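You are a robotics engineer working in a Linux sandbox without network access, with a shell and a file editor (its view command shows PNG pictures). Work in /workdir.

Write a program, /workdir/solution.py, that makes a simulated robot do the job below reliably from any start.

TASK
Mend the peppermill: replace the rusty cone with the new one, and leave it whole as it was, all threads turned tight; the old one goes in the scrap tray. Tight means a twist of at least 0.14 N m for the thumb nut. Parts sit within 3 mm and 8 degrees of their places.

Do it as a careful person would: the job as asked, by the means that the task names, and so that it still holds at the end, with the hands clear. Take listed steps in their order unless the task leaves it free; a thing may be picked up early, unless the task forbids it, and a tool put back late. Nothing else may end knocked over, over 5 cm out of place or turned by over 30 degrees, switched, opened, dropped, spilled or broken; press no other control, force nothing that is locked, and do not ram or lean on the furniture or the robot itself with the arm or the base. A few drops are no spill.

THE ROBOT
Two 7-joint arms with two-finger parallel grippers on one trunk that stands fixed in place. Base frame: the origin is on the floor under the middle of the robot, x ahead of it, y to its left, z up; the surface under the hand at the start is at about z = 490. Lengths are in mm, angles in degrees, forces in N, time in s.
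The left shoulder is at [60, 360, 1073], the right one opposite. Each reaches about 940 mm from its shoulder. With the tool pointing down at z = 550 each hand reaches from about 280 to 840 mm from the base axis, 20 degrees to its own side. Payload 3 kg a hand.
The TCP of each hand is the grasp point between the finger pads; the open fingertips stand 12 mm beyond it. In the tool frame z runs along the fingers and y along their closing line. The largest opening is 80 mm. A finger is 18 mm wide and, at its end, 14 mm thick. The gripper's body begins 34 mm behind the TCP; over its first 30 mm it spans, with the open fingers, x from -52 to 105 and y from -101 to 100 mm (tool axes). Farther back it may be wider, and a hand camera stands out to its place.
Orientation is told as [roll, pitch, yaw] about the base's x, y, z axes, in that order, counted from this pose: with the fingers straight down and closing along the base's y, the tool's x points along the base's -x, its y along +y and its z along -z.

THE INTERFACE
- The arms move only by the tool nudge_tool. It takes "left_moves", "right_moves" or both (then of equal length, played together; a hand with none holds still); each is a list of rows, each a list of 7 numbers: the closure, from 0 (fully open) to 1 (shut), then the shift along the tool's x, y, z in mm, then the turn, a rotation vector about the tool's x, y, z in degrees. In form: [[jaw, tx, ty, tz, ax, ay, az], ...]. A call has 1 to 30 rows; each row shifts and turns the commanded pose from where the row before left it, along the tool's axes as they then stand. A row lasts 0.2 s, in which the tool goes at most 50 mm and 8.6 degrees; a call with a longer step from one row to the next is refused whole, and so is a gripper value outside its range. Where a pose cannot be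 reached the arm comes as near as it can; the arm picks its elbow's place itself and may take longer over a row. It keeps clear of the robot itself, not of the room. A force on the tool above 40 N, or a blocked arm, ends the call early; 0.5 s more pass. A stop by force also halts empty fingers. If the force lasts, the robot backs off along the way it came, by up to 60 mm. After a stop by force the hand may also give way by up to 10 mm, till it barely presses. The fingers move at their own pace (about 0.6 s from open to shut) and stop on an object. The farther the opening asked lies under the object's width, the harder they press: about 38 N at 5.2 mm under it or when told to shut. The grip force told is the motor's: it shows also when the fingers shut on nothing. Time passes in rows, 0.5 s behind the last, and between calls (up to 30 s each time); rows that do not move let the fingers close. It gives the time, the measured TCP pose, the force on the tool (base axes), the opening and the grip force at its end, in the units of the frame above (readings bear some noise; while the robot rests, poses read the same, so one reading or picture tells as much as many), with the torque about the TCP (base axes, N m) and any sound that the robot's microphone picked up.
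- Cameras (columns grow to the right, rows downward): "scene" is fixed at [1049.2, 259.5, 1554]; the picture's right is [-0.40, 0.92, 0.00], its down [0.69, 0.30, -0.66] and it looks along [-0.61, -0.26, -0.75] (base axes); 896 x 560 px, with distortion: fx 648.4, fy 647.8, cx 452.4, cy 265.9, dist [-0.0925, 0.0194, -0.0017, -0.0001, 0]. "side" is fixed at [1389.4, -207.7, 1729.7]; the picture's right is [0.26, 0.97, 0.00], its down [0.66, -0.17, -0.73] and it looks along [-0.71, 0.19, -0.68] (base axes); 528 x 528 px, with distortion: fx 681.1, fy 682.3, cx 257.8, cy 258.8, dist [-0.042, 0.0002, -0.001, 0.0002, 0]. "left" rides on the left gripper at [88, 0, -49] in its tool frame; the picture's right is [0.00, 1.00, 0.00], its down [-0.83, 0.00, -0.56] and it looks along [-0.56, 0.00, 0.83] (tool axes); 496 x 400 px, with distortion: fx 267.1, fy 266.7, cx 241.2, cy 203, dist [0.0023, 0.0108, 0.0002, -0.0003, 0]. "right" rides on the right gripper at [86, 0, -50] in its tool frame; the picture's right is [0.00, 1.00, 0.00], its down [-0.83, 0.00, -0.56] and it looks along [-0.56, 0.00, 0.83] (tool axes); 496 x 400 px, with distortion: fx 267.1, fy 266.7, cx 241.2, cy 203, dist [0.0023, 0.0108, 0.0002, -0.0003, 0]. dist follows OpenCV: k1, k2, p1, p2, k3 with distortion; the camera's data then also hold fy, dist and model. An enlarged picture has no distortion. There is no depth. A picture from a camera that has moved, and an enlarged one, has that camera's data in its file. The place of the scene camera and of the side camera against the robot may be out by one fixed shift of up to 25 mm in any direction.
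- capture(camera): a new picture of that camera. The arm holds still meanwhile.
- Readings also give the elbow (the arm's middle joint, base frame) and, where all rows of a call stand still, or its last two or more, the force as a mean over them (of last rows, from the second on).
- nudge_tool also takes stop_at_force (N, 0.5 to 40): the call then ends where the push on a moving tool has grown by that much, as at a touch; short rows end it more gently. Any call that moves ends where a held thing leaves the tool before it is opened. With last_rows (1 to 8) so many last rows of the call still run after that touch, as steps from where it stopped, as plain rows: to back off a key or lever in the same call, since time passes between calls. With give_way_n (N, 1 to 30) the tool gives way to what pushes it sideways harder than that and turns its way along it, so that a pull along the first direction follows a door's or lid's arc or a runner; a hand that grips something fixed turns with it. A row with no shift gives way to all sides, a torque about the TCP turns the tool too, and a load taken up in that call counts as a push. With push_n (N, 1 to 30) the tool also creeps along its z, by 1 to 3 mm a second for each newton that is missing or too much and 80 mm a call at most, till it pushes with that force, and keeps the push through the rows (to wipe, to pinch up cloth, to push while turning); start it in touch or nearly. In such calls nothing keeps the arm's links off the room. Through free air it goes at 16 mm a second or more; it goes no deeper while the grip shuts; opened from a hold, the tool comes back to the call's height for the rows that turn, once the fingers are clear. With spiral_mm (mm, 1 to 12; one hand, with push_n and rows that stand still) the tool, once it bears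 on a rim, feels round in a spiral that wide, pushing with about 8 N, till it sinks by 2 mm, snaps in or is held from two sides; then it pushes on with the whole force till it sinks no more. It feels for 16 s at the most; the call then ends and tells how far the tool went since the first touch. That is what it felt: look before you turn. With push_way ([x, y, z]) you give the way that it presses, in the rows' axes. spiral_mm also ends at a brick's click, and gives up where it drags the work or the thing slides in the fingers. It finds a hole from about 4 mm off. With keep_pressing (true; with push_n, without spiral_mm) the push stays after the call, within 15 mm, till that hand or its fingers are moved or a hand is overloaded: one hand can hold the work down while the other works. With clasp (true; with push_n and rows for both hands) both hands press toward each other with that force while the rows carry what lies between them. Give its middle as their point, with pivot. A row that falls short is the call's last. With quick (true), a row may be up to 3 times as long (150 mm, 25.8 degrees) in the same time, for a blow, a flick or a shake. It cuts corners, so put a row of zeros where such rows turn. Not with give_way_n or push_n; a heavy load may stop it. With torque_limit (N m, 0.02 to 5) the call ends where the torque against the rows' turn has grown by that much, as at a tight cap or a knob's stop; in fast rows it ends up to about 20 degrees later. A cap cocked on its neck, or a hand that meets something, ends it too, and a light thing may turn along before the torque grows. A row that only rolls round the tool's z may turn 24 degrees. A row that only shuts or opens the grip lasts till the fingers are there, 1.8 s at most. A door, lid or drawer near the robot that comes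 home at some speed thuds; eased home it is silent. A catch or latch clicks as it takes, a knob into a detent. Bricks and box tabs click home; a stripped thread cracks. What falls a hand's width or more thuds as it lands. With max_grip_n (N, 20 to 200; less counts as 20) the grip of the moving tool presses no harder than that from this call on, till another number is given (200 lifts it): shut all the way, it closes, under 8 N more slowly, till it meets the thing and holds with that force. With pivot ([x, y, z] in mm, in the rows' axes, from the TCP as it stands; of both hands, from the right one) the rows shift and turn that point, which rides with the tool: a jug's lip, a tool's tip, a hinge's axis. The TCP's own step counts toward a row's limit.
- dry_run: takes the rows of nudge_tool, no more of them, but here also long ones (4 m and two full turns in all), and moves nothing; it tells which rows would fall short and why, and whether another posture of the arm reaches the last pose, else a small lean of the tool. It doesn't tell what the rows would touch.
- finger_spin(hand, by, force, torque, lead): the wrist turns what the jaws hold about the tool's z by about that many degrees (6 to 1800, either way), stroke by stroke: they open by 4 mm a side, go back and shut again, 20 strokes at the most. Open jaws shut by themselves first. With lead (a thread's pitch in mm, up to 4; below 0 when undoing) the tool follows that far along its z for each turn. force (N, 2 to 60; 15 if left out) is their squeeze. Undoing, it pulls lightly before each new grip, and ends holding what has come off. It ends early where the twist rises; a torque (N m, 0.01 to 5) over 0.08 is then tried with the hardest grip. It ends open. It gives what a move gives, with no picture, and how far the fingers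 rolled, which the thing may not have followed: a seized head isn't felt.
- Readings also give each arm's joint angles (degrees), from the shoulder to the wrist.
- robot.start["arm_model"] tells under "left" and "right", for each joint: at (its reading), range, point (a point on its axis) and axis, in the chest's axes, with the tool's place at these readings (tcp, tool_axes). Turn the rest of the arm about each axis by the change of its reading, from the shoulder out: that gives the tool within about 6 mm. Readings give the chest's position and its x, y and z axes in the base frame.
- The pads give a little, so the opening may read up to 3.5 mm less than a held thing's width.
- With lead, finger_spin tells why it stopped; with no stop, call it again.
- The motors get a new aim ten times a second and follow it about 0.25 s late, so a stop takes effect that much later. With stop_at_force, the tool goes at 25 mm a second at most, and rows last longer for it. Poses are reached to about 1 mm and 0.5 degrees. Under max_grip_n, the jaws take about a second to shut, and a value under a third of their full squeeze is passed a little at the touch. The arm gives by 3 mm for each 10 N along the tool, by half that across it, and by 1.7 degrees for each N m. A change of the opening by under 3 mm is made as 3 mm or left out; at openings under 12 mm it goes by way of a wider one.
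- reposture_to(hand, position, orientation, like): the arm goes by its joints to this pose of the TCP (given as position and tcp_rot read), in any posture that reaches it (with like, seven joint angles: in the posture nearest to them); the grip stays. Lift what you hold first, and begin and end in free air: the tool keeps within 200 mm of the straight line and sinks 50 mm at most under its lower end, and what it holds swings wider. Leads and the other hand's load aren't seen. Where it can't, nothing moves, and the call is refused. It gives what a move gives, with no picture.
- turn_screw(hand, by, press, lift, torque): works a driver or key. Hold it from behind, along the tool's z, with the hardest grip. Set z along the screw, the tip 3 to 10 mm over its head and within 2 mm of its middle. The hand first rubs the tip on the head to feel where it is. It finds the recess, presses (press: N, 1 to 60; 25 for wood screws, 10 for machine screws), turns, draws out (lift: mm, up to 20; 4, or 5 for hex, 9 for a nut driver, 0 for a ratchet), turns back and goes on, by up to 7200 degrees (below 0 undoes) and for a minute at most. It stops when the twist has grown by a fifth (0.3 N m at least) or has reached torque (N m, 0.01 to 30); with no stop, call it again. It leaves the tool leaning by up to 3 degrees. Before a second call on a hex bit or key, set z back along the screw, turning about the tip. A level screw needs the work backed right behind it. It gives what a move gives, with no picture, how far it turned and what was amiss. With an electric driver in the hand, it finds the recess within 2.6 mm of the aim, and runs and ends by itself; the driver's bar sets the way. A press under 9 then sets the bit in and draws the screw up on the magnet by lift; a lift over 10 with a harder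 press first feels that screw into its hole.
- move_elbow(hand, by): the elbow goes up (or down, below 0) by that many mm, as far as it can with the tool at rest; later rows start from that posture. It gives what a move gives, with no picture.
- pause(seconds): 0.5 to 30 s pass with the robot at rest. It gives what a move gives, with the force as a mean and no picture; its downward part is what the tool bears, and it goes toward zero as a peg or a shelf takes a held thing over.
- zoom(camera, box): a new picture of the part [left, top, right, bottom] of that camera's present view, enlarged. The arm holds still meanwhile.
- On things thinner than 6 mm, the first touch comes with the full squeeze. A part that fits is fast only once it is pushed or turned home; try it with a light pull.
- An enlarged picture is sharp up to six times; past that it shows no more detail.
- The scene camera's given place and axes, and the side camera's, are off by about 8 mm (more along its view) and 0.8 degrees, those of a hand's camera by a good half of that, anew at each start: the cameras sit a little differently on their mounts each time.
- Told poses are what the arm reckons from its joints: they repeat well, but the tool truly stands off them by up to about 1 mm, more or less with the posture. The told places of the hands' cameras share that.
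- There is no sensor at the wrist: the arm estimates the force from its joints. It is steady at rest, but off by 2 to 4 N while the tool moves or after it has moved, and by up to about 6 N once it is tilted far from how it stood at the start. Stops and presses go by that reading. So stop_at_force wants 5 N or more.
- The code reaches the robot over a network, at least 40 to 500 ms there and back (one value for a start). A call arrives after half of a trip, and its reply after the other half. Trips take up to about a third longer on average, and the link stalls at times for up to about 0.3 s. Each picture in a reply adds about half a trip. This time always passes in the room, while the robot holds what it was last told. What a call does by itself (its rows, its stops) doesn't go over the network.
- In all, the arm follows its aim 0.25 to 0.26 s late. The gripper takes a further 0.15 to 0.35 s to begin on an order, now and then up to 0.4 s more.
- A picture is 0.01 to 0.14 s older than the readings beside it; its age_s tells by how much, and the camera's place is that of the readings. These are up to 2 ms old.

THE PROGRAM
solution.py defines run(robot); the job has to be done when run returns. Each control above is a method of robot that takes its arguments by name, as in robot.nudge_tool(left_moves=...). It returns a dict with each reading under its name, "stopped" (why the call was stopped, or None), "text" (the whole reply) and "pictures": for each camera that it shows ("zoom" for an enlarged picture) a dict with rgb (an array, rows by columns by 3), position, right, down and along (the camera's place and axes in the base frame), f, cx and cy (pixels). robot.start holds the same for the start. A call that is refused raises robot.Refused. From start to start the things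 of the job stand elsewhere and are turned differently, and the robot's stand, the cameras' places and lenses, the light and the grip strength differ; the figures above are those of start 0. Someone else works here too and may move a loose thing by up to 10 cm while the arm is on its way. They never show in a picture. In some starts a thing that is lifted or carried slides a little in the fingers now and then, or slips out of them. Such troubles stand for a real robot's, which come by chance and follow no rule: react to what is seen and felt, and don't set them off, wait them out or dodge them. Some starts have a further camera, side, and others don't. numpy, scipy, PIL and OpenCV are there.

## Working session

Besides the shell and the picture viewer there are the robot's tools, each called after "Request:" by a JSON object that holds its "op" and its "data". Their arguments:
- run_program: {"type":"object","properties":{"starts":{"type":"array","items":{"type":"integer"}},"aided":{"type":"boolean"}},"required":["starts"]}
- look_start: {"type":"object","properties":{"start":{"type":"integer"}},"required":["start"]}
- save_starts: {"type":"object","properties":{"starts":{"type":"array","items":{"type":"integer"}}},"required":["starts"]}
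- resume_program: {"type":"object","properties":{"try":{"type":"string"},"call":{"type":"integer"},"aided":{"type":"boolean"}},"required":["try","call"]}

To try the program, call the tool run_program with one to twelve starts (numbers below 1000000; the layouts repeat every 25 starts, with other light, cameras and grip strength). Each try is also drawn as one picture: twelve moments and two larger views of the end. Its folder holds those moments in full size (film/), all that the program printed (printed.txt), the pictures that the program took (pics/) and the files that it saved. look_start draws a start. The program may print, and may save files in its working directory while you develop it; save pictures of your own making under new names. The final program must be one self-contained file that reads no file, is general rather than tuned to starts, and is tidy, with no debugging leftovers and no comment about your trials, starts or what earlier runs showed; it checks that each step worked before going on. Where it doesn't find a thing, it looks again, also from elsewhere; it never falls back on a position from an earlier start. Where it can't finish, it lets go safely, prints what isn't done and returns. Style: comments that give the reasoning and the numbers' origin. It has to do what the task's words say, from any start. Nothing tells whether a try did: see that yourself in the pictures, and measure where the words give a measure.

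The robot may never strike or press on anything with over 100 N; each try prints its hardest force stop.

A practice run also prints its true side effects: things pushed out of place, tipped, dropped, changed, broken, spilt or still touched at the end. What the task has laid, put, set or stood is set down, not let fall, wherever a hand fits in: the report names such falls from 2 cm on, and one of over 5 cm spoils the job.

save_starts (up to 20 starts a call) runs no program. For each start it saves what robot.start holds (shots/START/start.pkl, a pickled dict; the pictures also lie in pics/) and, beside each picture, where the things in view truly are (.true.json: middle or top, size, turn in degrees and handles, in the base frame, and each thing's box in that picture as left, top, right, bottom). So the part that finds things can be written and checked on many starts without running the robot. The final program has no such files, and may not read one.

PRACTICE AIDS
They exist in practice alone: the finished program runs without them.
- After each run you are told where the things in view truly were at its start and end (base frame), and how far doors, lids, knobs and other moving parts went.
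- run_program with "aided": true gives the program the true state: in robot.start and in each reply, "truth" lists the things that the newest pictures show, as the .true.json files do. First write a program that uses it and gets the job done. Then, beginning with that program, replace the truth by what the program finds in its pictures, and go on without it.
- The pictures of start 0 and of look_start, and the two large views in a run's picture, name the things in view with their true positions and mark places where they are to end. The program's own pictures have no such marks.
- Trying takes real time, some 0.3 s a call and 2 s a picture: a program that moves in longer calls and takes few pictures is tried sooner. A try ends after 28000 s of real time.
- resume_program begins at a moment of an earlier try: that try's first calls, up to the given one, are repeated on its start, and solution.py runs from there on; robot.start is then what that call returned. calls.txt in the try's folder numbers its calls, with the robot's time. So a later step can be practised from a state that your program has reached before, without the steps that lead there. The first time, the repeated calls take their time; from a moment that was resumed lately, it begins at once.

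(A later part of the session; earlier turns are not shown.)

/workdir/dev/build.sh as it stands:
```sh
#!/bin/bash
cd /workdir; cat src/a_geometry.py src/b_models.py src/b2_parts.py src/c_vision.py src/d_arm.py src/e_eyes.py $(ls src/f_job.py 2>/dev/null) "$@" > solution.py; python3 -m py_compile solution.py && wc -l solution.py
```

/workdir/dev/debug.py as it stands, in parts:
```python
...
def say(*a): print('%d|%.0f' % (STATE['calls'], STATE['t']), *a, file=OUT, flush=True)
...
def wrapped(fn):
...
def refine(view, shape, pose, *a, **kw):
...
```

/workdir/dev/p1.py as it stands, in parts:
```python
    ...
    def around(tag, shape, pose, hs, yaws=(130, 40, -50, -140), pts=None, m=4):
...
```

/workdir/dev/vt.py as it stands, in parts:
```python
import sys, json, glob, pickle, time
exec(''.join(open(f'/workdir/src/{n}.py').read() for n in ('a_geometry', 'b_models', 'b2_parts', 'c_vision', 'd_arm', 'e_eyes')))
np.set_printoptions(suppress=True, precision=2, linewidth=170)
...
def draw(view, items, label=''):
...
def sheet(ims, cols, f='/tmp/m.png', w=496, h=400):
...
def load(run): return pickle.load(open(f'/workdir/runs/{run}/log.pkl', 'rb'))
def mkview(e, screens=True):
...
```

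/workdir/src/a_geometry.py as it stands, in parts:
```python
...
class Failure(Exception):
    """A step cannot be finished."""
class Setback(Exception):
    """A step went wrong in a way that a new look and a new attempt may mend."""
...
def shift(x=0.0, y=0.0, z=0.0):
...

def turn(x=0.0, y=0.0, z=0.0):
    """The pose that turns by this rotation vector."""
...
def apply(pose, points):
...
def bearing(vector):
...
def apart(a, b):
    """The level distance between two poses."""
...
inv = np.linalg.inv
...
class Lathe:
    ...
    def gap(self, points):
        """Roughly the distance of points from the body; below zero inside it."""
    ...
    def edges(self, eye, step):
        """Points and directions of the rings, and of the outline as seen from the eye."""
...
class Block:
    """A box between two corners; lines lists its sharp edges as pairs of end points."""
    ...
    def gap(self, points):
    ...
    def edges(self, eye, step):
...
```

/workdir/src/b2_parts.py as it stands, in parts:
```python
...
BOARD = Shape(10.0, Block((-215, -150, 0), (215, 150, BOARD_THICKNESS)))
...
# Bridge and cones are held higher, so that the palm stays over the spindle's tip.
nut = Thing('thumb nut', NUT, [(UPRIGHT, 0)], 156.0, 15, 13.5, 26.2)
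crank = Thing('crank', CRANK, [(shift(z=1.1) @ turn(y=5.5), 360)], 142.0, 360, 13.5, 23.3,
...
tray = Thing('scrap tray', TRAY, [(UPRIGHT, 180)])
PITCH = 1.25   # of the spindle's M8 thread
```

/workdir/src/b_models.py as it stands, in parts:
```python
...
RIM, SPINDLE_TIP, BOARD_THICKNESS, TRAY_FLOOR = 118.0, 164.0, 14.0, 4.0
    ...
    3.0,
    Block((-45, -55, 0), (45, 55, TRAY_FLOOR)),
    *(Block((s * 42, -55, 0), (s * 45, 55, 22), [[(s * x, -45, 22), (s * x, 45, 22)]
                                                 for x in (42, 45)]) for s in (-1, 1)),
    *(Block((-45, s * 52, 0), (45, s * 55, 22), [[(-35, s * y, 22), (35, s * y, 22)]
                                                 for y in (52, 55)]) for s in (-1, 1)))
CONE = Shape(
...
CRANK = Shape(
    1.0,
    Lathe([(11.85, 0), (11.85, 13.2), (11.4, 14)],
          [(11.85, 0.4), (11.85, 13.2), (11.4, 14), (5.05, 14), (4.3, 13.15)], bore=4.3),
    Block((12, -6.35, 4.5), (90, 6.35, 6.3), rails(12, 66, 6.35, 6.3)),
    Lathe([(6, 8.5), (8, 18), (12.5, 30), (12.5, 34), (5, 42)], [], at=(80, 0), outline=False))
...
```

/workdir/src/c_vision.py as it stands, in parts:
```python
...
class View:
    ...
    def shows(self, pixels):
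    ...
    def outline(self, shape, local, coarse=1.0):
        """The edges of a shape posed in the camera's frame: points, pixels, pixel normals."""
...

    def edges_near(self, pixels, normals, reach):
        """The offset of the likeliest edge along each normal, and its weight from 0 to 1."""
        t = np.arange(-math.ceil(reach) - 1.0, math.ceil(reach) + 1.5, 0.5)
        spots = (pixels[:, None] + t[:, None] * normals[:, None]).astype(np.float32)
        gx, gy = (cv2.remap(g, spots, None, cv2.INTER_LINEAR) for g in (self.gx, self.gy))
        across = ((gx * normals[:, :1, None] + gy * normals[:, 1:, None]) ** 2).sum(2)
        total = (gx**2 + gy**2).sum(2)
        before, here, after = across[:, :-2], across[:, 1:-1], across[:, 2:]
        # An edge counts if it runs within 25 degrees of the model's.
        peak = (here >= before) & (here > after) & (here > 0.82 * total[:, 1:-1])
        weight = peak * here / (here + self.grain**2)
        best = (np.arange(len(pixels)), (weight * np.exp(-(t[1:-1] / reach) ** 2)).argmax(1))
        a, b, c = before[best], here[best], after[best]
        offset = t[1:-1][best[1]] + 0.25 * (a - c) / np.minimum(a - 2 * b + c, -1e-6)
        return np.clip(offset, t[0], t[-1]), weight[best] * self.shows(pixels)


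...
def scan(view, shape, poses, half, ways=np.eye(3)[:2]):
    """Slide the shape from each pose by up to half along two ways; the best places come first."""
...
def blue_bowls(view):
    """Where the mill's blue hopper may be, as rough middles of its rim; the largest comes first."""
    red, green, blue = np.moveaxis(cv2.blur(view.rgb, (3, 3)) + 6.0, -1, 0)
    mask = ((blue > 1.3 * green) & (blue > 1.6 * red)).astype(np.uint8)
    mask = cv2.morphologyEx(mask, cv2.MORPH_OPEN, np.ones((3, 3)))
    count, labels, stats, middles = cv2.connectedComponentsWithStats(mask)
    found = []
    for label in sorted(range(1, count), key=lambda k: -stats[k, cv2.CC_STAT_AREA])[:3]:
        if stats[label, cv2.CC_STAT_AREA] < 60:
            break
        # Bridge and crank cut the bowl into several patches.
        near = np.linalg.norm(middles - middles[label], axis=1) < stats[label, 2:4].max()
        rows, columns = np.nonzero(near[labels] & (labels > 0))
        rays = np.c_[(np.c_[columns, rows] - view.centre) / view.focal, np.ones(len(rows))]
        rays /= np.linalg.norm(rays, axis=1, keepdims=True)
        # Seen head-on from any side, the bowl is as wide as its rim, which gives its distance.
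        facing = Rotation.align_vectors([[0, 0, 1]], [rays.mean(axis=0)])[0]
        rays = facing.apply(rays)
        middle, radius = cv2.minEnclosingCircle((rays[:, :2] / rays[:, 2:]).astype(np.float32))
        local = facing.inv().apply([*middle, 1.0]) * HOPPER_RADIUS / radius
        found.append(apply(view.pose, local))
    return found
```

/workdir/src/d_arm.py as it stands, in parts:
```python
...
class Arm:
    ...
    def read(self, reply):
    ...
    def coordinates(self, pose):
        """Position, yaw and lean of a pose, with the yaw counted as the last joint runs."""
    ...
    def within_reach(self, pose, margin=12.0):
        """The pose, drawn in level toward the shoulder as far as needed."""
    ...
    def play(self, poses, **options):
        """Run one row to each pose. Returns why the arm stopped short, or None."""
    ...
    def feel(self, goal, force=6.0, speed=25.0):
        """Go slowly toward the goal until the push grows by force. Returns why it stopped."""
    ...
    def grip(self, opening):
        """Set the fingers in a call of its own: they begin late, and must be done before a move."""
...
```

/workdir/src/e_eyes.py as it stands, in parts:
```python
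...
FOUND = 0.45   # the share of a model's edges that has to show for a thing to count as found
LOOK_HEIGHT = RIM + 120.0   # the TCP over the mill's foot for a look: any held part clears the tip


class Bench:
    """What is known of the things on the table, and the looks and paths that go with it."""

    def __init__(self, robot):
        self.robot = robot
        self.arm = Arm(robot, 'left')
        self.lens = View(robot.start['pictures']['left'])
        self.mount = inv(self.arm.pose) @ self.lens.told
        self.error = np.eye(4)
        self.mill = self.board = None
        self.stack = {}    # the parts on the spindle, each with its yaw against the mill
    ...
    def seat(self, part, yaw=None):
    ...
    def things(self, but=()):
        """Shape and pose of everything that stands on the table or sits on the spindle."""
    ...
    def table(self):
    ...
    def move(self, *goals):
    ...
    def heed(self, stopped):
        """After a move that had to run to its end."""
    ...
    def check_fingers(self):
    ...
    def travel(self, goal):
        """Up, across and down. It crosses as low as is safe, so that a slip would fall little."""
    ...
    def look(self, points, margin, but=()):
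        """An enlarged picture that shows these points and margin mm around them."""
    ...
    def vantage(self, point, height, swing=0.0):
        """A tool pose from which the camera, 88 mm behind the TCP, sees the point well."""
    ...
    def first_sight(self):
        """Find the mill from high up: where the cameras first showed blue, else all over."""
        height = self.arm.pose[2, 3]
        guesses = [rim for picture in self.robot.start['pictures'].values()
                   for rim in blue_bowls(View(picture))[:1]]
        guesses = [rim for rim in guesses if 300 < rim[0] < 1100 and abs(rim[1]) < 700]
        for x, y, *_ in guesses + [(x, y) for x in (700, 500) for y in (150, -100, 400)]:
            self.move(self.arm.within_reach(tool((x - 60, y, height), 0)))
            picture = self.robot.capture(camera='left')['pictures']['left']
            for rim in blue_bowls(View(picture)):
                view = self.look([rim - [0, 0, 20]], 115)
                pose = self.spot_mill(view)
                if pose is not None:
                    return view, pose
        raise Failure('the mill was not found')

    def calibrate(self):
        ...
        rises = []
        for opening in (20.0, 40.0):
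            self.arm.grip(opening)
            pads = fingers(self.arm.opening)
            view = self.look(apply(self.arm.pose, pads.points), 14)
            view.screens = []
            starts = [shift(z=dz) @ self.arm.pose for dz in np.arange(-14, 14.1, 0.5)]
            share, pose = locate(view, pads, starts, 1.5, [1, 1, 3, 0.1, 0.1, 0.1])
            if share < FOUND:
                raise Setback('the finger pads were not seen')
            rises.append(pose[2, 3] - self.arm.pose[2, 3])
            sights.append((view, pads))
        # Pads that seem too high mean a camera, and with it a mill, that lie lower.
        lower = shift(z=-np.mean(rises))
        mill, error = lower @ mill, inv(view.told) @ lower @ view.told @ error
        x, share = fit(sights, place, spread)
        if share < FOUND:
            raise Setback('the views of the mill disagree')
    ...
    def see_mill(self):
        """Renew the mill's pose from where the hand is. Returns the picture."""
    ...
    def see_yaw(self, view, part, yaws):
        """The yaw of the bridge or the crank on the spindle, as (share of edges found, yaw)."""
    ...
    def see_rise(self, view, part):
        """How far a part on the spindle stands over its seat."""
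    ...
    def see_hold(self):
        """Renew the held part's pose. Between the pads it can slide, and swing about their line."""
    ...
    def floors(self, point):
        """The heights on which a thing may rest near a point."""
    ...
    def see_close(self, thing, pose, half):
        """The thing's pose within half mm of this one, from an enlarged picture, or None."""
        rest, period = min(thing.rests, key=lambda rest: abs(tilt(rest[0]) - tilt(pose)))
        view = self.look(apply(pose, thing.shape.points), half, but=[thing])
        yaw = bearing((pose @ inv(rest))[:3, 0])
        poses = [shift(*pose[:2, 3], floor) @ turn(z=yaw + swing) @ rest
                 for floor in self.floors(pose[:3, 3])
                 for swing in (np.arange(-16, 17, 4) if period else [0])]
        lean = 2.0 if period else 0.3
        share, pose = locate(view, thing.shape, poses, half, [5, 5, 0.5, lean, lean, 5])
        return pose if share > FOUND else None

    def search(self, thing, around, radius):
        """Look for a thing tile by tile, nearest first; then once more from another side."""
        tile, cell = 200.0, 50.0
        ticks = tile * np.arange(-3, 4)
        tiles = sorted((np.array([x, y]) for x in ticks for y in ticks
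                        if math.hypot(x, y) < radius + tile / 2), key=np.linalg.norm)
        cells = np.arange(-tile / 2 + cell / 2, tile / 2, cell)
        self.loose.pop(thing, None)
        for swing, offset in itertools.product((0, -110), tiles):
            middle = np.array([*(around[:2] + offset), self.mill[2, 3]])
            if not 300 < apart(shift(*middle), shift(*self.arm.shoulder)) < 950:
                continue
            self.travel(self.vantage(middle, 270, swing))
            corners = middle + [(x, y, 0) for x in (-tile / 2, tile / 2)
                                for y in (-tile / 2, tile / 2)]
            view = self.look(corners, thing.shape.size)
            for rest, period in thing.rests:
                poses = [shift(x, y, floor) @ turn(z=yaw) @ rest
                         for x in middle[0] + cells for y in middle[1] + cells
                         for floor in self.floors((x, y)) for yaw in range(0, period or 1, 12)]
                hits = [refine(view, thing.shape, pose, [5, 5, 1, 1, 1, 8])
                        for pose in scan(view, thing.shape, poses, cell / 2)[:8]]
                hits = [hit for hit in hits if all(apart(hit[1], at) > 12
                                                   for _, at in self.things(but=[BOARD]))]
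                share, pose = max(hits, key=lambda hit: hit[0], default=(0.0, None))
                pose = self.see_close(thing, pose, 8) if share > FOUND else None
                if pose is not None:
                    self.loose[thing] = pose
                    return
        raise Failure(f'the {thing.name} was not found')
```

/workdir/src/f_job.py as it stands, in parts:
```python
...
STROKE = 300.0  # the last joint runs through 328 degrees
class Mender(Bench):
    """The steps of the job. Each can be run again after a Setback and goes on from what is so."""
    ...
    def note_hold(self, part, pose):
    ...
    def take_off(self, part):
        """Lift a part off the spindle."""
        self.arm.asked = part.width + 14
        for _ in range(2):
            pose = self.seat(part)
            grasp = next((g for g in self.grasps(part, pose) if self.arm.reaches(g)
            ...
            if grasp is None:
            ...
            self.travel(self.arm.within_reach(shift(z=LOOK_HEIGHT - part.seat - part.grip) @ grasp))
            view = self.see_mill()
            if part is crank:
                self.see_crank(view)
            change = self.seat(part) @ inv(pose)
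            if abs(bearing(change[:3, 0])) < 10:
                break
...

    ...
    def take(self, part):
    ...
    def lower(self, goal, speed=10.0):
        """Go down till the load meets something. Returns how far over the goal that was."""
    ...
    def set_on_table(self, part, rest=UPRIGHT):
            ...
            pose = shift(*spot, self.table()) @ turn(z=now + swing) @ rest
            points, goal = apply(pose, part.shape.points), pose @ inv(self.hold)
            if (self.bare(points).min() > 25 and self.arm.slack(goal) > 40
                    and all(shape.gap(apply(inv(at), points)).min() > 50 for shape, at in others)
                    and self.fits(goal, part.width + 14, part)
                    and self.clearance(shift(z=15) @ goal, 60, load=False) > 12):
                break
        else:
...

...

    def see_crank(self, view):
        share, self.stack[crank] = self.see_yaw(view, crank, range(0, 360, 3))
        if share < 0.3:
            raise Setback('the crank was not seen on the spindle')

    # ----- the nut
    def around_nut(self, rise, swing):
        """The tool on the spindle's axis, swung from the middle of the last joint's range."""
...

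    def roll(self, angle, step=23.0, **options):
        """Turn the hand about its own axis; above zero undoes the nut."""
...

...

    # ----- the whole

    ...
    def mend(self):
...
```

```bash
cd /workdir; python3 - <<'E'
import re
def sub(f, a, b, n=1):
    s = open(f).read(); assert s.count(a) >= 1, (f, a[:60]); open(f, 'w').write(s.replace(a, b) if n == 0 else s.replace(a, b, n))
sub('src/b_models.py', '''    Block((-45, -55, 0), (45, 55, TRAY_FLOOR)),
    *(Block((s * 42, -55, 0), (s * 45, 55, 22), [[(s * x, -45, 22), (s * x, 45, 22)]
                                                 for x in (42, 45)]) for s in (-1, 1)),
    *(Block((-45, s * 52, 0), (45, s * 55, 22), [[(-35, s * y, 22), (35, s * y, 22)]
                                                 for y in (52, 55)]) for s in (-1, 1)))''',
'''    Block((-45, -55, 0), (45, 55, TRAY_FLOOR)),
    *(Block((s * 41.6, -55, 0), (s * 45.3, 55, 21.8),
            [[(s * x, -45, 21.8), (s * x, 45, 21.8)] for x in (41.6, 45.3)]) for s in (-1, 1)),
    *(Block((-45, s * 51.6, 0), (45, s * 55.2, 21.8),
            [[(-35, s * y, 21.8), (35, s * y, 21.8)] for y in (51.6, 55.2)]) for s in (-1, 1)))''')
sub('src/b2_parts.py', "156.0, 15, 13.5, 26.2)", "156.0, 15, 14.5, 26.2)")
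sub('src/c_vision.py', '''    found = []
    for label in sorted(range(1, count), key=lambda k: -stats[k, cv2.CC_STAT_AREA])[:3]:
        if stats[label, cv2.CC_STAT_AREA] < 60:
            break
        # Bridge and crank cut the bowl into several patches.
        near = np.linalg.norm(middles - middles[label], axis=1) < stats[label, 2:4].max()
''', '''    found, used = [], np.zeros(count, bool)
    for label in sorted(range(1, count), key=lambda k: -stats[k, cv2.CC_STAT_AREA])[:5]:
        if used[label] or stats[label, cv2.CC_STAT_AREA] < 60:
            continue
        # Bridge and crank cut the bowl into several patches.
        near = np.linalg.norm(middles - middles[label], axis=1) < stats[label, 2:4].max()
        used |= near
''')
sub('src/c_vision.py', '''        found.append(apply(view.pose, local))
    return found''', '''        found.append(apply(view.pose, local))
    # The job is set out on a table in front of the robot.
    return [rim for rim in found if 250 < rim[0] < 1150 and abs(rim[1]) < 750 and rim[2] > 450]''')
sub('src/e_eyes.py', '''        guesses = [rim for rim in guesses if 300 < rim[0] < 1100 and abs(rim[1]) < 700]
''', '')
sub('src/c_vision.py', '''    def edges_near(self''', '''    def in_sight(self, shape, pose):
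        """The share of a shape's edges that is in the picture and not behind other things."""
        local = inv(self.pose) @ pose
        return (self.shows(self.outline(shape, local)[1]).sum()
                / max(len(shape.edges(inv(local)[:3, 3])[0]), 1))

    def edges_near(self''')
sub('src/e_eyes.py', '''        return pose if share > FOUND else None

    def search''', '''        return pose if share > FOUND and view.in_sight(thing.shape, pose) > 0.5 else None

    def search''')
s = open('src/e_eyes.py').read()
s = s[:s.index('    def search')] + '''    def search(self, thing, around, radius):
        """Look for a thing tile by tile, nearest first; then once more from another side."""
        ticks = TILE * np.arange(-3, 4)
        tiles = sorted((np.array([x, y]) for x in ticks for y in ticks
                        if math.hypot(x, y) < radius + TILE / 2), key=np.linalg.norm)
        self.loose.pop(thing, None)
        for swing, offset in itertools.product((0, -110), tiles):
            middle = np.array([*(around[:2] + offset), self.mill[2, 3]])
            if not 300 < apart(shift(*middle), shift(*self.arm.shoulder)) < 950:
                continue
            self.travel(self.vantage(middle, 270, swing))
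            corners = middle + [(x, y, 0) for x in (-TILE / 2, TILE / 2)
                                for y in (-TILE / 2, TILE / 2)]
            view = self.look(corners, thing.shape.size)
            for rest in thing.rests:
                for pose in self.likely_places(view, thing, rest, middle):
                    self.travel(self.vantage(pose[:3, 3], 190, swing))
                    pose = self.see_close(thing, pose, 8)
                    if pose is not None:
                        self.loose[thing] = pose
                        return
        raise Failure(f'the {thing.name} was not found')

    def likely_places(self, view, thing, rest, middle):
        """The best two fits of a thing on a tile that are in plain sight and inside nothing."""
        (rest, period), cell = rest, 50.0
        cells = np.arange(cell / 2 - TILE / 2, TILE / 2, cell)
        poses = [shift(x, y, floor) @ turn(z=yaw) @ rest
                 for x in middle[0] + cells for y in middle[1] + cells
                 for floor in self.floors((x, y)) for yaw in range(0, period or 1, 12)]
        hits = [refine(view, thing.shape, pose, [5, 5, 1, 1, 1, 8])
                for pose in scan(view, thing.shape, poses, cell / 2)[:8]]
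        places = []
        for share, pose in sorted(hits, key=lambda hit: -hit[0]):
            points = apply(pose, thing.shape.points)
            if (share > FOUND and view.in_sight(thing.shape, pose) > 0.6
                    and all(apart(pose, other) > 15 for other in places)
                    and all(shape.gap(apply(inv(at), points)).min() > -2
                            for shape, at in self.things(but=[BOARD]))):
                places.append(pose)
        return places[:2]
'''
s = s.replace('''

class Bench:''', '''TILE = 200.0   # the side of a square of the table that one picture shows in enough detail


class Bench:''')
s = s.replace("any held part clears the tip\nTILE", "any held part clears the tip\nTILE")
open('src/e_eyes.py', 'w').write(s)

sub('src/f_job.py', '''    def see_crank(self, view):
        share, self.stack[crank] = self.see_yaw(view, crank, range(0, 360, 3))
        if share < 0.3:
            raise Setback('the crank was not seen on the spindle')
''', '''    def see_crank(self):
        """Renew the crank's yaw. The nut or a finger may hide its arm, so try other sides."""
        sweep = apply(self.seat(crank, 0), [(x, y, 6) for x in (-70, 70) for y in (-70, 70)])
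        for swing in (0, 120, -120):
            if swing:
                self.travel(self.arm.within_reach(self.around_nut(80, swing)))
            view = self.look(sweep, 0, but=[crank])
            share, yaw = self.see_yaw(view, crank, range(0, 360, 3))
            if share > FOUND and view.in_sight(CRANK, self.seat(crank, yaw)) > 0.55:
                self.stack[crank] = yaw
                return
        raise Setback('the crank was not seen on the spindle')
''')
sub('src/f_job.py', '''            view = self.see_mill()
            if part is crank:
                self.see_crank(view)
''', '''            self.see_mill()
            if part is crank:
                self.see_crank()
''')
sub('src/f_job.py', "        self.see_crank(view)\n        self.yaws", "        self.see_crank()\n        self.yaws")
sub('src/f_job.py', '''            points, goal = apply(pose, part.shape.points), pose @ inv(self.hold)
''', '''            points, goal = apply(pose, part.shape.points), pose @ inv(self.hold)
            # If the part has slid up between the fingers, their tips meet the table first.
            tips = apply(goal, [(x, y, 12) for x in (-9, 9) for y in (-40, 40)])[:, 2].min()
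            goal = shift(z=max(self.table() + 1 - tips, 0)) @ goal
''')
s = open('src/f_job.py').read()
a, b = s.index('    def roll('), s.index('    # ----- the whole')
s = s[:a] + '''    def roll(self, angle, rise=0.0, step=23.0, **options):
        """Turn the hand about the spindle's axis, rising evenly; above zero undoes the nut."""
        count = max(math.ceil(abs(angle) / step), 1)
        return self.arm.play([shift(z=rise * share) @ self.arm.aim @ turn(z=-angle * share)
                              for share in np.arange(1, count + 1) / count], **options)

    def grip_nut(self, swing):
        """Wind the open hand to swing, renew the nut's rise, and shut the fingers on it."""
        self.arm.asked = nut.width + 14
        if apart(self.arm.aim, self.mill) > 3 or self.arm.aim[2, 3] > self.seat(nut)[2, 3] + 30:
            self.travel(self.arm.within_reach(self.around_nut(70, swing)))
            self.see_mill()
            self.move(self.around_nut(30, swing))
            self.heed(self.arm.feel(self.around_nut(self.rise, swing), 7.0))
        else:
            self.heed(self.roll(self.arm.coordinates(self.around_nut(0, swing))[3]
                                - self.arm.coordinates(self.arm.aim)[3]))
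        self.move(self.around_nut(self.rise, swing))
        self.rise = self.see_rise(self.see_mill(), nut)
        self.move(self.around_nut(self.rise, swing))
        self.arm.grip(0.0)
        if abs(self.arm.opening - nut.width) > 2.5:
            self.arm.grip(nut.width + 14)
            raise Setback('the fingers did not close on the thumb nut')

    def unscrew(self):
        """Undo the nut stroke by stroke, and lift it off as soon as it is free."""
        lead = STROKE / 360 * PITCH
        for _ in range(16):
            self.grip_nut(-STROKE / 2)
            pose, start = shift(z=self.rise) @ self.seat(nut), self.arm.pose
            self.rise += lead
            # Near the thread's end the hand runs ahead of it, to keep the free nut off the tip.
            last = self.rise > THREAD - 1.5
            self.roll(STROKE, lead + 0.8 * last, torque_limit=0.45)
            if last:
                low = self.arm.aim
                if not self.arm.feel(shift(z=8) @ low, 6.0, 10.0):
                    self.note_hold(nut, self.arm.pose @ inv(start) @ pose)
                    self.move(self.arm.within_reach(self.around_nut(30, STROKE / 2), 0))
                    return
                self.move(shift(z=-0.8) @ low)
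            self.arm.grip(nut.width + 14)
        raise Failure('the thumb nut does not come off')

    def start_nut(self):
        """Set the nut on the spindle's tip and give it its first turn."""
        self.take(nut)
        self.travel(self.arm.within_reach(self.around_nut(70, STROKE / 2)))
        self.see_mill()
        self.see_hold()
        turned = self.around_nut(0, STROKE / 2) @ self.hold
        axis = shift(*self.mill[:3, 3]) @ shift(z=SPINDLE_TIP) @ turn(z=bearing(turned[:3, 0]))
        goal = axis @ inv(self.hold)
        self.move(shift(z=5) @ goal)
        self.arm.play([self.arm.aim] * 3)
        if abs(self.lower(goal)) > 3:
            self.move(shift(z=20) @ goal)
            raise Setback('the thumb nut did not meet the spindle')
        axis[2, 3] += self.arm.aim[2, 3] - goal[2, 3] - 1.0
        self.arm.play([axis @ shift(z=-angle / 360 * PITCH) @ turn(z=-angle) @ inv(self.hold)
                       for angle in np.linspace(0, STROKE, 39)[1:]], torque_limit=0.3)
        self.check_fingers()
        self.rise = THREAD - 1
        self.held, self.stack[nut] = None, 0.0
        self.arm.grip(nut.width + 14)

    def screw_down(self):
        for _ in range(16):
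            self.grip_nut(STROKE / 2)
            left = self.rise / PITCH * 360
            if left < 200:
                break
            angle = min(STROKE, left - 120)
            self.roll(-angle, -angle / 360 * PITCH, torque_limit=0.3)
            self.rise -= angle / 360 * PITCH
            self.arm.grip(nut.width + 14)

''' + s[b:]
open('src/f_job.py', 'w').write(s)
sub('src/b2_parts.py', "PITCH = 1.25   # of the spindle's M8 thread", "PITCH = 1.25   # of the spindle's M8 thread\nTHREAD = 7.5   # how far the nut rises from its seat till it is free")
sub('src/e_eyes.py', '''        if share < FOUND:
            raise Setback(f'the {part.name} was not seen on the spindle')''', '''        if share < 0.3:
            raise Setback(f'the {part.name} was not seen on the spindle')''')
E
cat > dev/p2.py <<'E'

def probe(robot):
    b = Mender(robot); b.mend(); A = b.arm
    say('STEP tighten probe')
    for k in range(24):
        b.roll(-10, step=5, push_n=8.0)
        T = [A.torque[2]]
        for i in range(2): A.play([A.aim] * 2); T.append(A.torque[2])
        say('TQ', k, np.round(T, 2), A.coordinates(A.pose)[3].round(1))
        if k % 2: b.see_mill()
    A.grip(40); b.move(shift(z=80) @ A.aim); v = b.see_mill(); b.see_rise(v, nut); b.see_crank()
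run = wrapped(probe)
E
dev/build.sh dev/debug.py dev/p2.py; python3 /tmp/ls.py | head -30
```

```text
1437 solution.py
0 4 new cone: [739.0, 168.0, 806.0] -175.0 t0 | thumb nut: [722.0, 48.0, 951.0] -69.0 t0 | scrap tray: [683.0, -125.0, 795.0] -89.0 t0
1 4 new cone: [765.0, 272.0, 806.0] -56.0 t0 | thumb nut: [763.0, 102.0, 951.0] -114.0 t0 | scrap tray: [729.0, -72.0, 788.0] -90.0 tNone
2 4 new cone: [707.0, 185.0, 806.0] -11.0 t0 | thumb nut: [771.0, 54.0, 951.0] -72.0 t0 | scrap tray: [701.0, -99.0, 795.0] -83.0 t0
3 4 new cone: [743.0, 315.0, 806.0] 7.0 t0 | thumb nut: [767.0, 181.0, 951.0] -95.0 t0 | scrap tray: [685.0, -24.0, 795.0] -89.0 t0
4 4 new cone: [829.0, 389.0, 782.0] -2.0 t104 | thumb nut: [796.0, 164.0, 951.0] -89.0 t0 | scrap tray: [775.0, -28.0, 795.0] -90.0 t0
5 4 new cone: [724.0, 280.0, 806.0] -92.0 t0 | thumb nut: [810.0, 149.0, 951.0] -110.0 t0 | scrap tray: [677.0, -27.0, 795.0] -92.0 t0
6 4 new cone: [799.0, 134.0, 806.0] -72.0 t0 | thumb nut: [766.0, 14.0, 951.0] -74.0 t0 | scrap tray: [742.0, -129.0, 788.0] -84.0 tNone
7 4 new cone: [708.0, 250.0, 806.0] -168.0 t0 | thumb nut: [729.0, 121.0, 951.0] -63.0 t0 | scrap tray: [638.0, -58.0, 795.0] -88.0 t0 | green work board: [707.0, 103.0, 777.0] -88.0 t0
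8 4 new cone: [789.0, 163.0, 806.0] -138.0 t0 | thumb nut: [771.0, 11.0, 951.0] -118.0 t0 | scrap tray: [731.0, -153.0, 795.0] -87.0 t0
9 4 new cone: [733.0, 256.0, 806.0] 140.0 t0 | thumb nut: [785.0, 120.0, 951.0] -118.0 t0 | scrap tray: [696.0, -58.0, 795.0] -86.0 t0
10 4 new cone: [741.0, 366.0, 782.0] 141.0 t104 | thumb nut: [736.0, 78.0, 951.0] -92.0 t0 | scrap tray: [678.0, -46.0, 795.0] -92.0 t0
11 4 new cone: [668.0, 279.0, 806.0] 152.0 t0 | thumb nut: [754.0, 94.0, 951.0] -102.0 t0 | scrap tray: [633.0, -89.0, 795.0] -90.0 t0
12 4 new cone: [708.0, 248.0, 806.0] 1.0 t0 | thumb nut: [741.0, 91.0, 951.0] -109.0 t0 | scrap tray: [623.0, -66.0, 795.0] -93.0 t0
13 4 new cone: [729.0, 149.0, 806.0] -131.0 t0 | thumb nut: [704.0, -32.0, 951.0] -99.0 t0 | scrap tray: [692.0, -188.0, 795.0] -86.0 t0
14 4 new cone: [727.0, 105.0, 806.0] -108.0 t0 | thumb nut: [693.0, -25.0, 951.0] -76.0 t0 | scrap tray: [676.0, -188.0, 795.0] -85.0 t0
15 4 new cone: [775.0, 235.0, 806.0] 145.0 t0 | thumb nut: [767.0, 18.0, 951.0] -96.0 t0 | scrap tray: [730.0, -113.0, 795.0] -91.0 t0
16 4 new cone: [701.0, 288.0, 806.0] -97.0 t0 | thumb nut: [656.0, 100.0, 951.0] -69.0 t0 | scrap tray: [625.0, -78.0, 795.0] -90.0 t0
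17 4 new cone: [694.0, 280.0, 806.0] 80.0 t0 | thumb nut: [682.0, 96.0, 951.0] -93.0 t0 | scrap tray: [625.0, -55.0, 795.0] -88.0 t0
18 4 new cone: [723.0, 258.0, 806.0] 45.0 t0 | thumb nut: [743.0, 90.0, 951.0] -111.0 t0 | scrap tray: [681.0, -86.0, 795.0] -91.0 t0
19 4 new cone: [719.0, 216.0, 806.0] -85.0 t0 | thumb nut: [720.0, 43.0, 951.0] -79.0 t0 | scrap tray: [700.0, -122.0, 795.0] -80.0 t0 | green work board: [747.0, 47.0, 777.0] -80.0 t0
20 4 new cone: [737.0, 152.0, 806.0] 88.0 t0 | thumb nut: [712.0, 14.0, 951.0] -93.0 t0 | scrap tray: [675.0, -178.0, 795.0] -90.0 t0
21 4 new cone: [724.0, 183.0, 806.0] -92.0 t0 | thumb nut: [721.0, 38.0, 951.0] -78.0 t0 | scrap tray: [678.0, -123.0, 795.0] -92.0 t0
22 4 new cone: [770.0, 343.0, 806.0] -66.0 t0 | thumb nut: [775.0, 149.0, 951.0] -83.0 t0 | scrap tray: [725.0, -28.0, 788.0] -90.0 tNone
23 4 new cone: [771.0, 257.0, 806.0] 117.0 t0 | thumb nut: [796.0, 74.0, 951.0] -132.0 t0 | scrap tray: [728.0, -101.0, 795.0] -92.0 t0
24 4 new cone: [760.0, 144.0, 806.0] -74.0 t0 | thumb nut: [688.0, 16.0, 951.0] -101.0 t0 | scrap tray: [677.0, -154.0, 795.0] -75.0 t0
25 4 new cone: [739.0, 168.0, 806.0] -175.0 t0 | thumb nut: [722.0, 48.0, 951.0] -69.0 t0 | scrap tray: [683.0, -125.0, 795.0] -89.0 t0 | green work board: [754.0, 35.0, 777.0] -89.0 t0
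29 4 new cone: [829.0, 389.0, 782.0] -2.0 t104 | thumb nut: [796.0, 164.0, 951.0] -89.0 t0 | scrap tray: [775.0, -28.0, 795.0] -90.0 t0
35 4 new cone: [741.0, 366.0, 782.0] 141.0 t104 | thumb nut: [736.0, 78.0, 951.0] -92.0 t0 | scrap tray: [678.0, -46.0, 795.0] -92.0 t0 | green work board: [759.0, 109.0, 777.0] -92.0 t0
54 4 new cone: [829.0, 389.0, 782.0] -2.0 t104 | thumb nut: [796.0, 164.0, 951.0] -89.0 t0 | scrap tray: [775.0, -28.0, 788.0] -90.0 tNone
60 4 new cone: [741.0, 366.0, 782.0] 141.0 t104 | thumb nut: [736.0, 78.0, 951.0] -92.0 t0 | scrap tray: [678.0, -46.0, 795.0] -92.0 t0 | green work board: [759.0, 109.0, 777.0] -92.0 t0
```

Request:
{"op": "run_program", "data": {"starts": [0,8,10], "aided": true}}

```text
start 0: the program ran to its end; ended at 150 s after 55 calls; force stops 0; side effects: none; picture: runs/014_start0/film.png
truly, at the start (base frame, mm): peppermill middle [718.0, 46.0, 866.0], turned -69.0 degrees; new cone middle [739.0, 168.0, 806.0], turned -175.0 degrees; mill bridge middle [722.0, 48.0, 908.0], turned -69.0 degrees; setting wheel middle [722.0, 48.0, 921.0], turned -69.0 degrees; mill crank middle [736.0, 10.0, 946.0], turned -69.0 degrees; thumb nut middle [722.0, 48.0, 951.0], turned -69.0 degrees; rusty cone middle [722.0, 48.0, 894.0], turned -69.0 degrees; scrap tray top [683.0, -125.0, 788.0], turned -89.0 degrees; scrap tray middle [683.0, -125.0, 795.0], turned -89.0 degrees
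truly, at the end (base frame, mm): peppermill middle [718.0, 46.0, 866.0], turned -69.0 degrees; new cone middle [739.0, 168.0, 806.0], turned -175.0 degrees; mill bridge middle [722.0, 48.0, 908.0], turned -69.0 degrees; setting wheel middle [722.0, 48.0, 921.0], turned -69.0 degrees; mill crank middle [736.0, 10.0, 946.0], turned -69.0 degrees; thumb nut middle [722.0, 48.0, 951.0], turned -69.0 degrees; rusty cone middle [722.0, 48.0, 894.0], turned -69.0 degrees; scrap tray top [683.0, -125.0, 788.0], turned -89.0 degrees; green work board middle [754.0, 35.0, 777.0], turned -89.0 degrees; scrap tray middle [683.0, -125.0, 795.0], turned -89.0 degrees
Trying again: the crank was not seen on the spindle.
Trying again: the crank was not seen on the spindle.
Trying again: the crank was not seen on the spindle.
Trying again: the crank was not seen on the spindle.
Trying again: the crank was not seen on the spindle.
take_stock)
    ~~~~~~~~~~~^^^^^^^^^^^^^^^^^
  File "solution.py", line 1416, in _in
    say('STEP', step.__name__, *[x.name for x in a]); return _insist(s, step, *a)
                                                             ~~~~~~~^^^^^^^^^^^^^
  File "solution.py", line 972, in insist
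    raise Failure(f'gave up at {step.__name__.replace("_", " ")}')
<run_path>.Failure: gave up at take stock

start 8: the program ran to its end; ended at 134 s after 55 calls; force stops 0; side effects: none; picture: runs/014_start8/film.png
truly, at the start (base frame, mm): peppermill middle [768.0, 14.0, 866.0], turned -118.0 degrees; new cone middle [789.0, 163.0, 806.0], turned -138.0 degrees; mill bridge middle [771.0, 12.0, 908.0], turned -118.0 degrees; setting wheel middle [771.0, 12.0, 921.0], turned -118.0 degrees; mill crank middle [752.0, -24.0, 946.0], turned -118.0 degrees; thumb nut middle [771.0, 11.0, 951.0], turned -118.0 degrees; rusty cone middle [772.0, 12.0, 894.0], turned -118.0 degrees; scrap tray top [731.0, -153.0, 788.0], turned -87.0 degrees; scrap tray middle [731.0, -153.0, 795.0], turned -87.0 degrees
truly, at the end (base frame, mm): peppermill middle [768.0, 14.0, 866.0], turned -118.0 degrees; new cone middle [789.0, 163.0, 806.0], turned -138.0 degrees; mill bridge middle [771.0, 12.0, 908.0], turned -118.0 degrees; setting wheel middle [771.0, 12.0, 921.0], turned -118.0 degrees; mill crank middle [752.0, -24.0, 946.0], turned -118.0 degrees; thumb nut middle [771.0, 11.0, 951.0], turned -118.0 degrees; rusty cone middle [772.0, 12.0, 894.0], turned -118.0 degrees; scrap tray top [731.0, -153.0, 788.0], turned -87.0 degrees; green work board middle [799.0, 8.0, 777.0], turned -87.0 degrees; scrap tray middle [731.0, -153.0, 795.0], turned -87.0 degrees
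Trying again: the crank was not seen on the spindle.
Trying again: the crank was not seen on the spindle.
Trying again: the crank was not seen on the spindle.
Trying again: the crank was not seen on the spindle.
Trying again: the crank was not seen on the spindle.
take_stock)
    ~~~~~~~~~~~^^^^^^^^^^^^^^^^^
  File "solution.py", line 1416, in _in
    say('STEP', step.__name__, *[x.name for x in a]); return _insist(s, step, *a)
                                                             ~~~~~~~^^^^^^^^^^^^^
  File "solution.py", line 972, in insist
    raise Failure(f'gave up at {step.__name__.replace("_", " ")}')
<run_path>.Failure: gave up at take stock

start 10: the program ran to its end; ended at 125 s after 55 calls; force stops 0; side effects: none; picture: runs/014_start10/film.png
truly, at the start (base frame, mm): peppermill middle [731.0, 78.0, 866.0], turned -92.0 degrees; new cone middle [741.0, 366.0, 782.0], turned 141.0 degrees; mill bridge middle [736.0, 78.0, 908.0], turned -92.0 degrees; setting wheel middle [736.0, 78.0, 921.0], turned -92.0 degrees; mill crank middle [734.0, 38.0, 946.0], turned -92.0 degrees; thumb nut middle [736.0, 78.0, 951.0], turned -92.0 degrees; rusty cone middle [736.0, 78.0, 894.0], turned -92.0 degrees; scrap tray top [678.0, -46.0, 788.0], turned -92.0 degrees; scrap tray middle [678.0, -46.0, 795.0], turned -92.0 degrees
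truly, at the end (base frame, mm): peppermill middle [731.0, 78.0, 866.0], turned -92.0 degrees; new cone middle [741.0, 366.0, 782.0], turned 141.0 degrees; mill bridge middle [736.0, 78.0, 908.0], turned -92.0 degrees; setting wheel middle [736.0, 78.0, 921.0], turned -92.0 degrees; mill crank middle [734.0, 38.0, 946.0], turned -92.0 degrees; thumb nut middle [736.0, 78.0, 951.0], turned -92.0 degrees; rusty cone middle [736.0, 78.0, 894.0], turned -92.0 degrees; scrap tray top [678.0, -46.0, 788.0], turned -92.0 degrees; green work board middle [759.0, 109.0, 777.0], turned -92.0 degrees; scrap tray middle [678.0, -46.0, 795.0], turned -92.0 degrees
Trying again: the crank was not seen on the spindle.
Trying again: the crank was not seen on the spindle.
Trying again: the crank was not seen on the spindle.
Trying again: the crank was not seen on the spindle.
Trying again: the crank was not seen on the spindle.
take_stock)
    ~~~~~~~~~~~^^^^^^^^^^^^^^^^^
  File "solution.py", line 1416, in _in
    say('STEP', step.__name__, *[x.name for x in a]); return _insist(s, step, *a)
                                                             ~~~~~~~^^^^^^^^^^^^^
  File "solution.py", line 972, in insist
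    raise Failure(f'gave up at {step.__name__.replace("_", " ")}')
<run_path>.Failure: gave up at take stock
```

```bash
cd /workdir; cat > /tmp/a.py <<'E'
exec(open('/workdir/dev/vt.py').read())
ims=[]
for run in ('014_start0','014_start8','014_start10'):
    L=load(run)
    for e in [e for e in L if e['tag']=='see_yaw' and e['shape']=='CRANK'][:3]:
        v=mkview(e); ims.append(draw(v,[(CRANK,e['pose'])],run+' %.2f %.2f'%(e['share'], v.in_sight(CRANK,e['pose']))))
sheet(ims,3)
E
python3 /tmp/a.py
```

```text
(no output)
```

View /tmp/m.png

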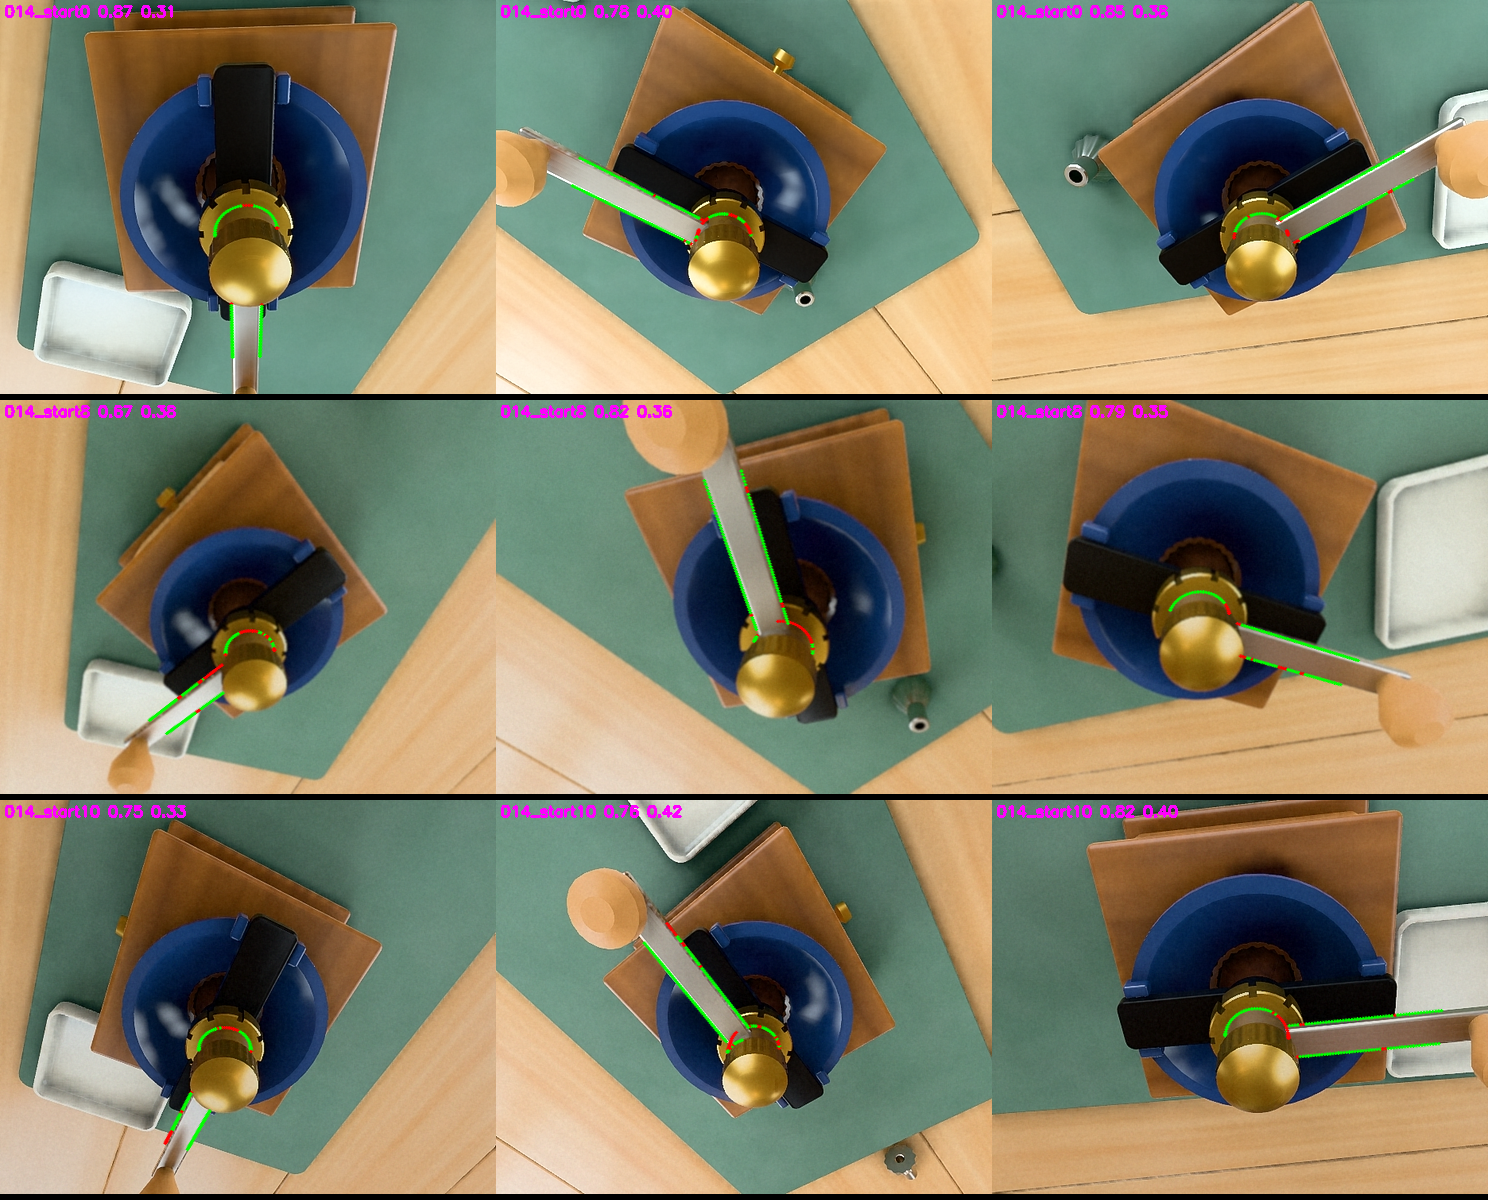

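```bash
cd /workdir; cat > dev/sub.py <<'E'
def sub(f, a, b):
    f = '/workdir/src/' + f + '.py'
    s = open(f).read(); assert s.count(a) == 1, (f, s.count(a), a[:70]); open(f, 'w').write(s.replace(a, b))
def between(f, a, b, new):
    f = '/workdir/src/' + f + '.py'
    s = open(f).read(); i = s.index(a); j = s.index(b, i) if b else len(s); open(f, 'w').write(s[:i] + new + s[j:])
E
python3 - <<'E'
exec(open('/workdir/dev/sub.py').read())
sub('f_job', "if share > FOUND and view.in_sight(CRANK, self.seat(crank, yaw)) > 0.55:", "if share > 0.55:   # one edge of the bridge's bar would give up to 0.45")
E
dev/build.sh dev/debug.py dev/p2.py
```

```text
1437 solution.py
```

Request:
{"op": "run_program", "data": {"starts": [0,8,10], "aided": true}}

```text
start 0: the program ran to its end; ended at 441 s after 173 calls; force stops 0; side effects: peppermill is still touched; picture: runs/015_start0/film.png
truly, at the start (base frame, mm): peppermill middle [718.0, 46.0, 866.0], turned -69.0 degrees; new cone middle [739.0, 168.0, 806.0], turned -175.0 degrees; mill bridge middle [722.0, 48.0, 908.0], turned -69.0 degrees; setting wheel middle [722.0, 48.0, 921.0], turned -69.0 degrees; mill crank middle [736.0, 10.0, 946.0], turned -69.0 degrees; thumb nut middle [722.0, 48.0, 951.0], turned -69.0 degrees; rusty cone middle [722.0, 48.0, 894.0], turned -69.0 degrees; scrap tray top [683.0, -125.0, 788.0], turned -89.0 degrees; scrap tray middle [683.0, -125.0, 795.0], turned -89.0 degrees
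truly, at the end (base frame, mm): peppermill middle [718.0, 48.0, 866.0], turned -69.0 degrees; new cone middle [739.0, 168.0, 806.0], turned -175.0 degrees; mill bridge middle [466.0, 48.0, 776.0], turned -69.0 degrees; setting wheel middle [546.0, 144.0, 775.0], turned -76.0 degrees; mill crank middle [508.0, -63.0, 789.0], turned -158.0 degrees; thumb nut middle [546.0, 49.0, 781.0], turned 137.0 degrees; rusty cone middle [722.0, 49.0, 894.0], turned -69.0 degrees; scrap tray top [683.0, -125.0, 788.0], turned -89.0 degrees; green work board middle [754.0, 35.0, 777.0], turned -89.0 degrees; scrap tray middle [683.0, -125.0, 795.0], turned -89.0 degrees
Trying again: the rusty cone slipped out of the fingers.
 1149, in scrap
    self.take(old_cone)
    ~~~~~~~~~^^^^^^^^^^
  File "solution.py", line 1079, in take
    (self.take_off if part in self.stack else self.pick_up)(part)
    ~~~~~~~~~~~~~~~~~~~~~~~~~~~~~~~~~~~~~~~~~~~~~~~~~~~~~~~^^^^^^
  File "solution.py", line 1061, in pick_up
    raise Failure(f'the hand cannot get at the {part.name}')
<run_path>.Failure: the hand cannot get at the rusty cone

start 8: the program ran to its end; ended at 466 s after 245 calls; force stops 0; side effects: none; picture: runs/015_start8/film.png
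truly, at the start (base frame, mm): peppermill middle [768.0, 14.0, 866.0], turned -118.0 degrees; new cone middle [789.0, 163.0, 806.0], turned -138.0 degrees; mill bridge middle [771.0, 12.0, 908.0], turned -118.0 degrees; setting wheel middle [771.0, 12.0, 921.0], turned -118.0 degrees; mill crank middle [752.0, -24.0, 946.0], turned -118.0 degrees; thumb nut middle [771.0, 11.0, 951.0], turned -118.0 degrees; rusty cone middle [772.0, 12.0, 894.0], turned -118.0 degrees; scrap tray top [731.0, -153.0, 788.0], turned -87.0 degrees; scrap tray middle [731.0, -153.0, 795.0], turned -87.0 degrees
truly, at the end (base frame, mm): peppermill middle [765.0, 14.0, 866.0], turned -117.0 degrees; new cone middle [769.0, 11.0, 894.0], turned -75.0 degrees; mill bridge middle [769.0, 12.0, 908.0], turned -117.0 degrees; setting wheel middle [769.0, 12.0, 921.0], turned -117.0 degrees; mill crank middle [750.0, -25.0, 944.0], turned -117.0 degrees; thumb nut middle [571.0, -15.0, 781.0], turned -22.0 degrees; rusty cone middle [704.0, -153.0, 810.0], turned -158.0 degrees; scrap tray top [731.0, -153.0, 788.0], turned -87.0 degrees; green work board middle [798.0, 8.0, 777.0], turned -87.0 degrees; scrap tray middle [731.0, -153.0, 795.0], turned -87.0 degrees
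Trying again: the thumb nut slipped out of the fingers.

    (self.take_off if part in self.stack else self.pick_up)(part)
    ~~~~~~~~~~~~~~~~~~~~~~~~~~~~~~~~~~~~~~~~~~~~~~~~~~~~~~~^^^^^^
  File "solution.py", line 1066, in pick_up
    self.search(part, pose[:3, 3], 130)
    ~~~~~~~~~~~^^^^^^^^^^^^^^^^^^^^^^^^
  File "solution.py", line 931, in search
    raise Failure(f'the {thing.name} was not found')
<run_path>.Failure: the thumb nut was not found

start 10: the program ran to its end; ended at 1078 s after 440 calls; force stops 0; side effects: none; picture: runs/015_start10/film.png
truly, at the start (base frame, mm): peppermill middle [731.0, 78.0, 866.0], turned -92.0 degrees; new cone middle [741.0, 366.0, 782.0], turned 141.0 degrees; mill bridge middle [736.0, 78.0, 908.0], turned -92.0 degrees; setting wheel middle [736.0, 78.0, 921.0], turned -92.0 degrees; mill crank middle [734.0, 38.0, 946.0], turned -92.0 degrees; thumb nut middle [736.0, 78.0, 951.0], turned -92.0 degrees; rusty cone middle [736.0, 78.0, 894.0], turned -92.0 degrees; scrap tray top [678.0, -46.0, 788.0], turned -92.0 degrees; scrap tray middle [678.0, -46.0, 795.0], turned -92.0 degrees
truly, at the end (base frame, mm): peppermill middle [734.0, 76.0, 866.0], turned -93.0 degrees; new cone middle [739.0, 76.0, 894.0], turned -125.0 degrees; mill bridge middle [739.0, 76.0, 908.0], turned -93.0 degrees; setting wheel middle [739.0, 76.0, 921.0], turned -61.0 degrees; mill crank middle [734.0, 36.0, 945.0], turned -97.0 degrees; thumb nut middle [739.0, 76.0, 951.0], turned 5.0 degrees; rusty cone middle [679.0, -47.0, 810.0], turned 67.0 degrees; scrap tray top [678.0, -46.0, 788.0], turned -92.0 degrees; green work board middle [759.0, 109.0, 777.0], turned -92.0 degrees; scrap tray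 middle [678.0, -46.0, 795.0], turned -92.0 degrees
Trying again: the setting wheel stopped 30.3 mm over its seat.
Trying again: the crank stopped 20.5 mm over its seat.
Trying again: the crank stopped 20.3 mm over its seat.
```

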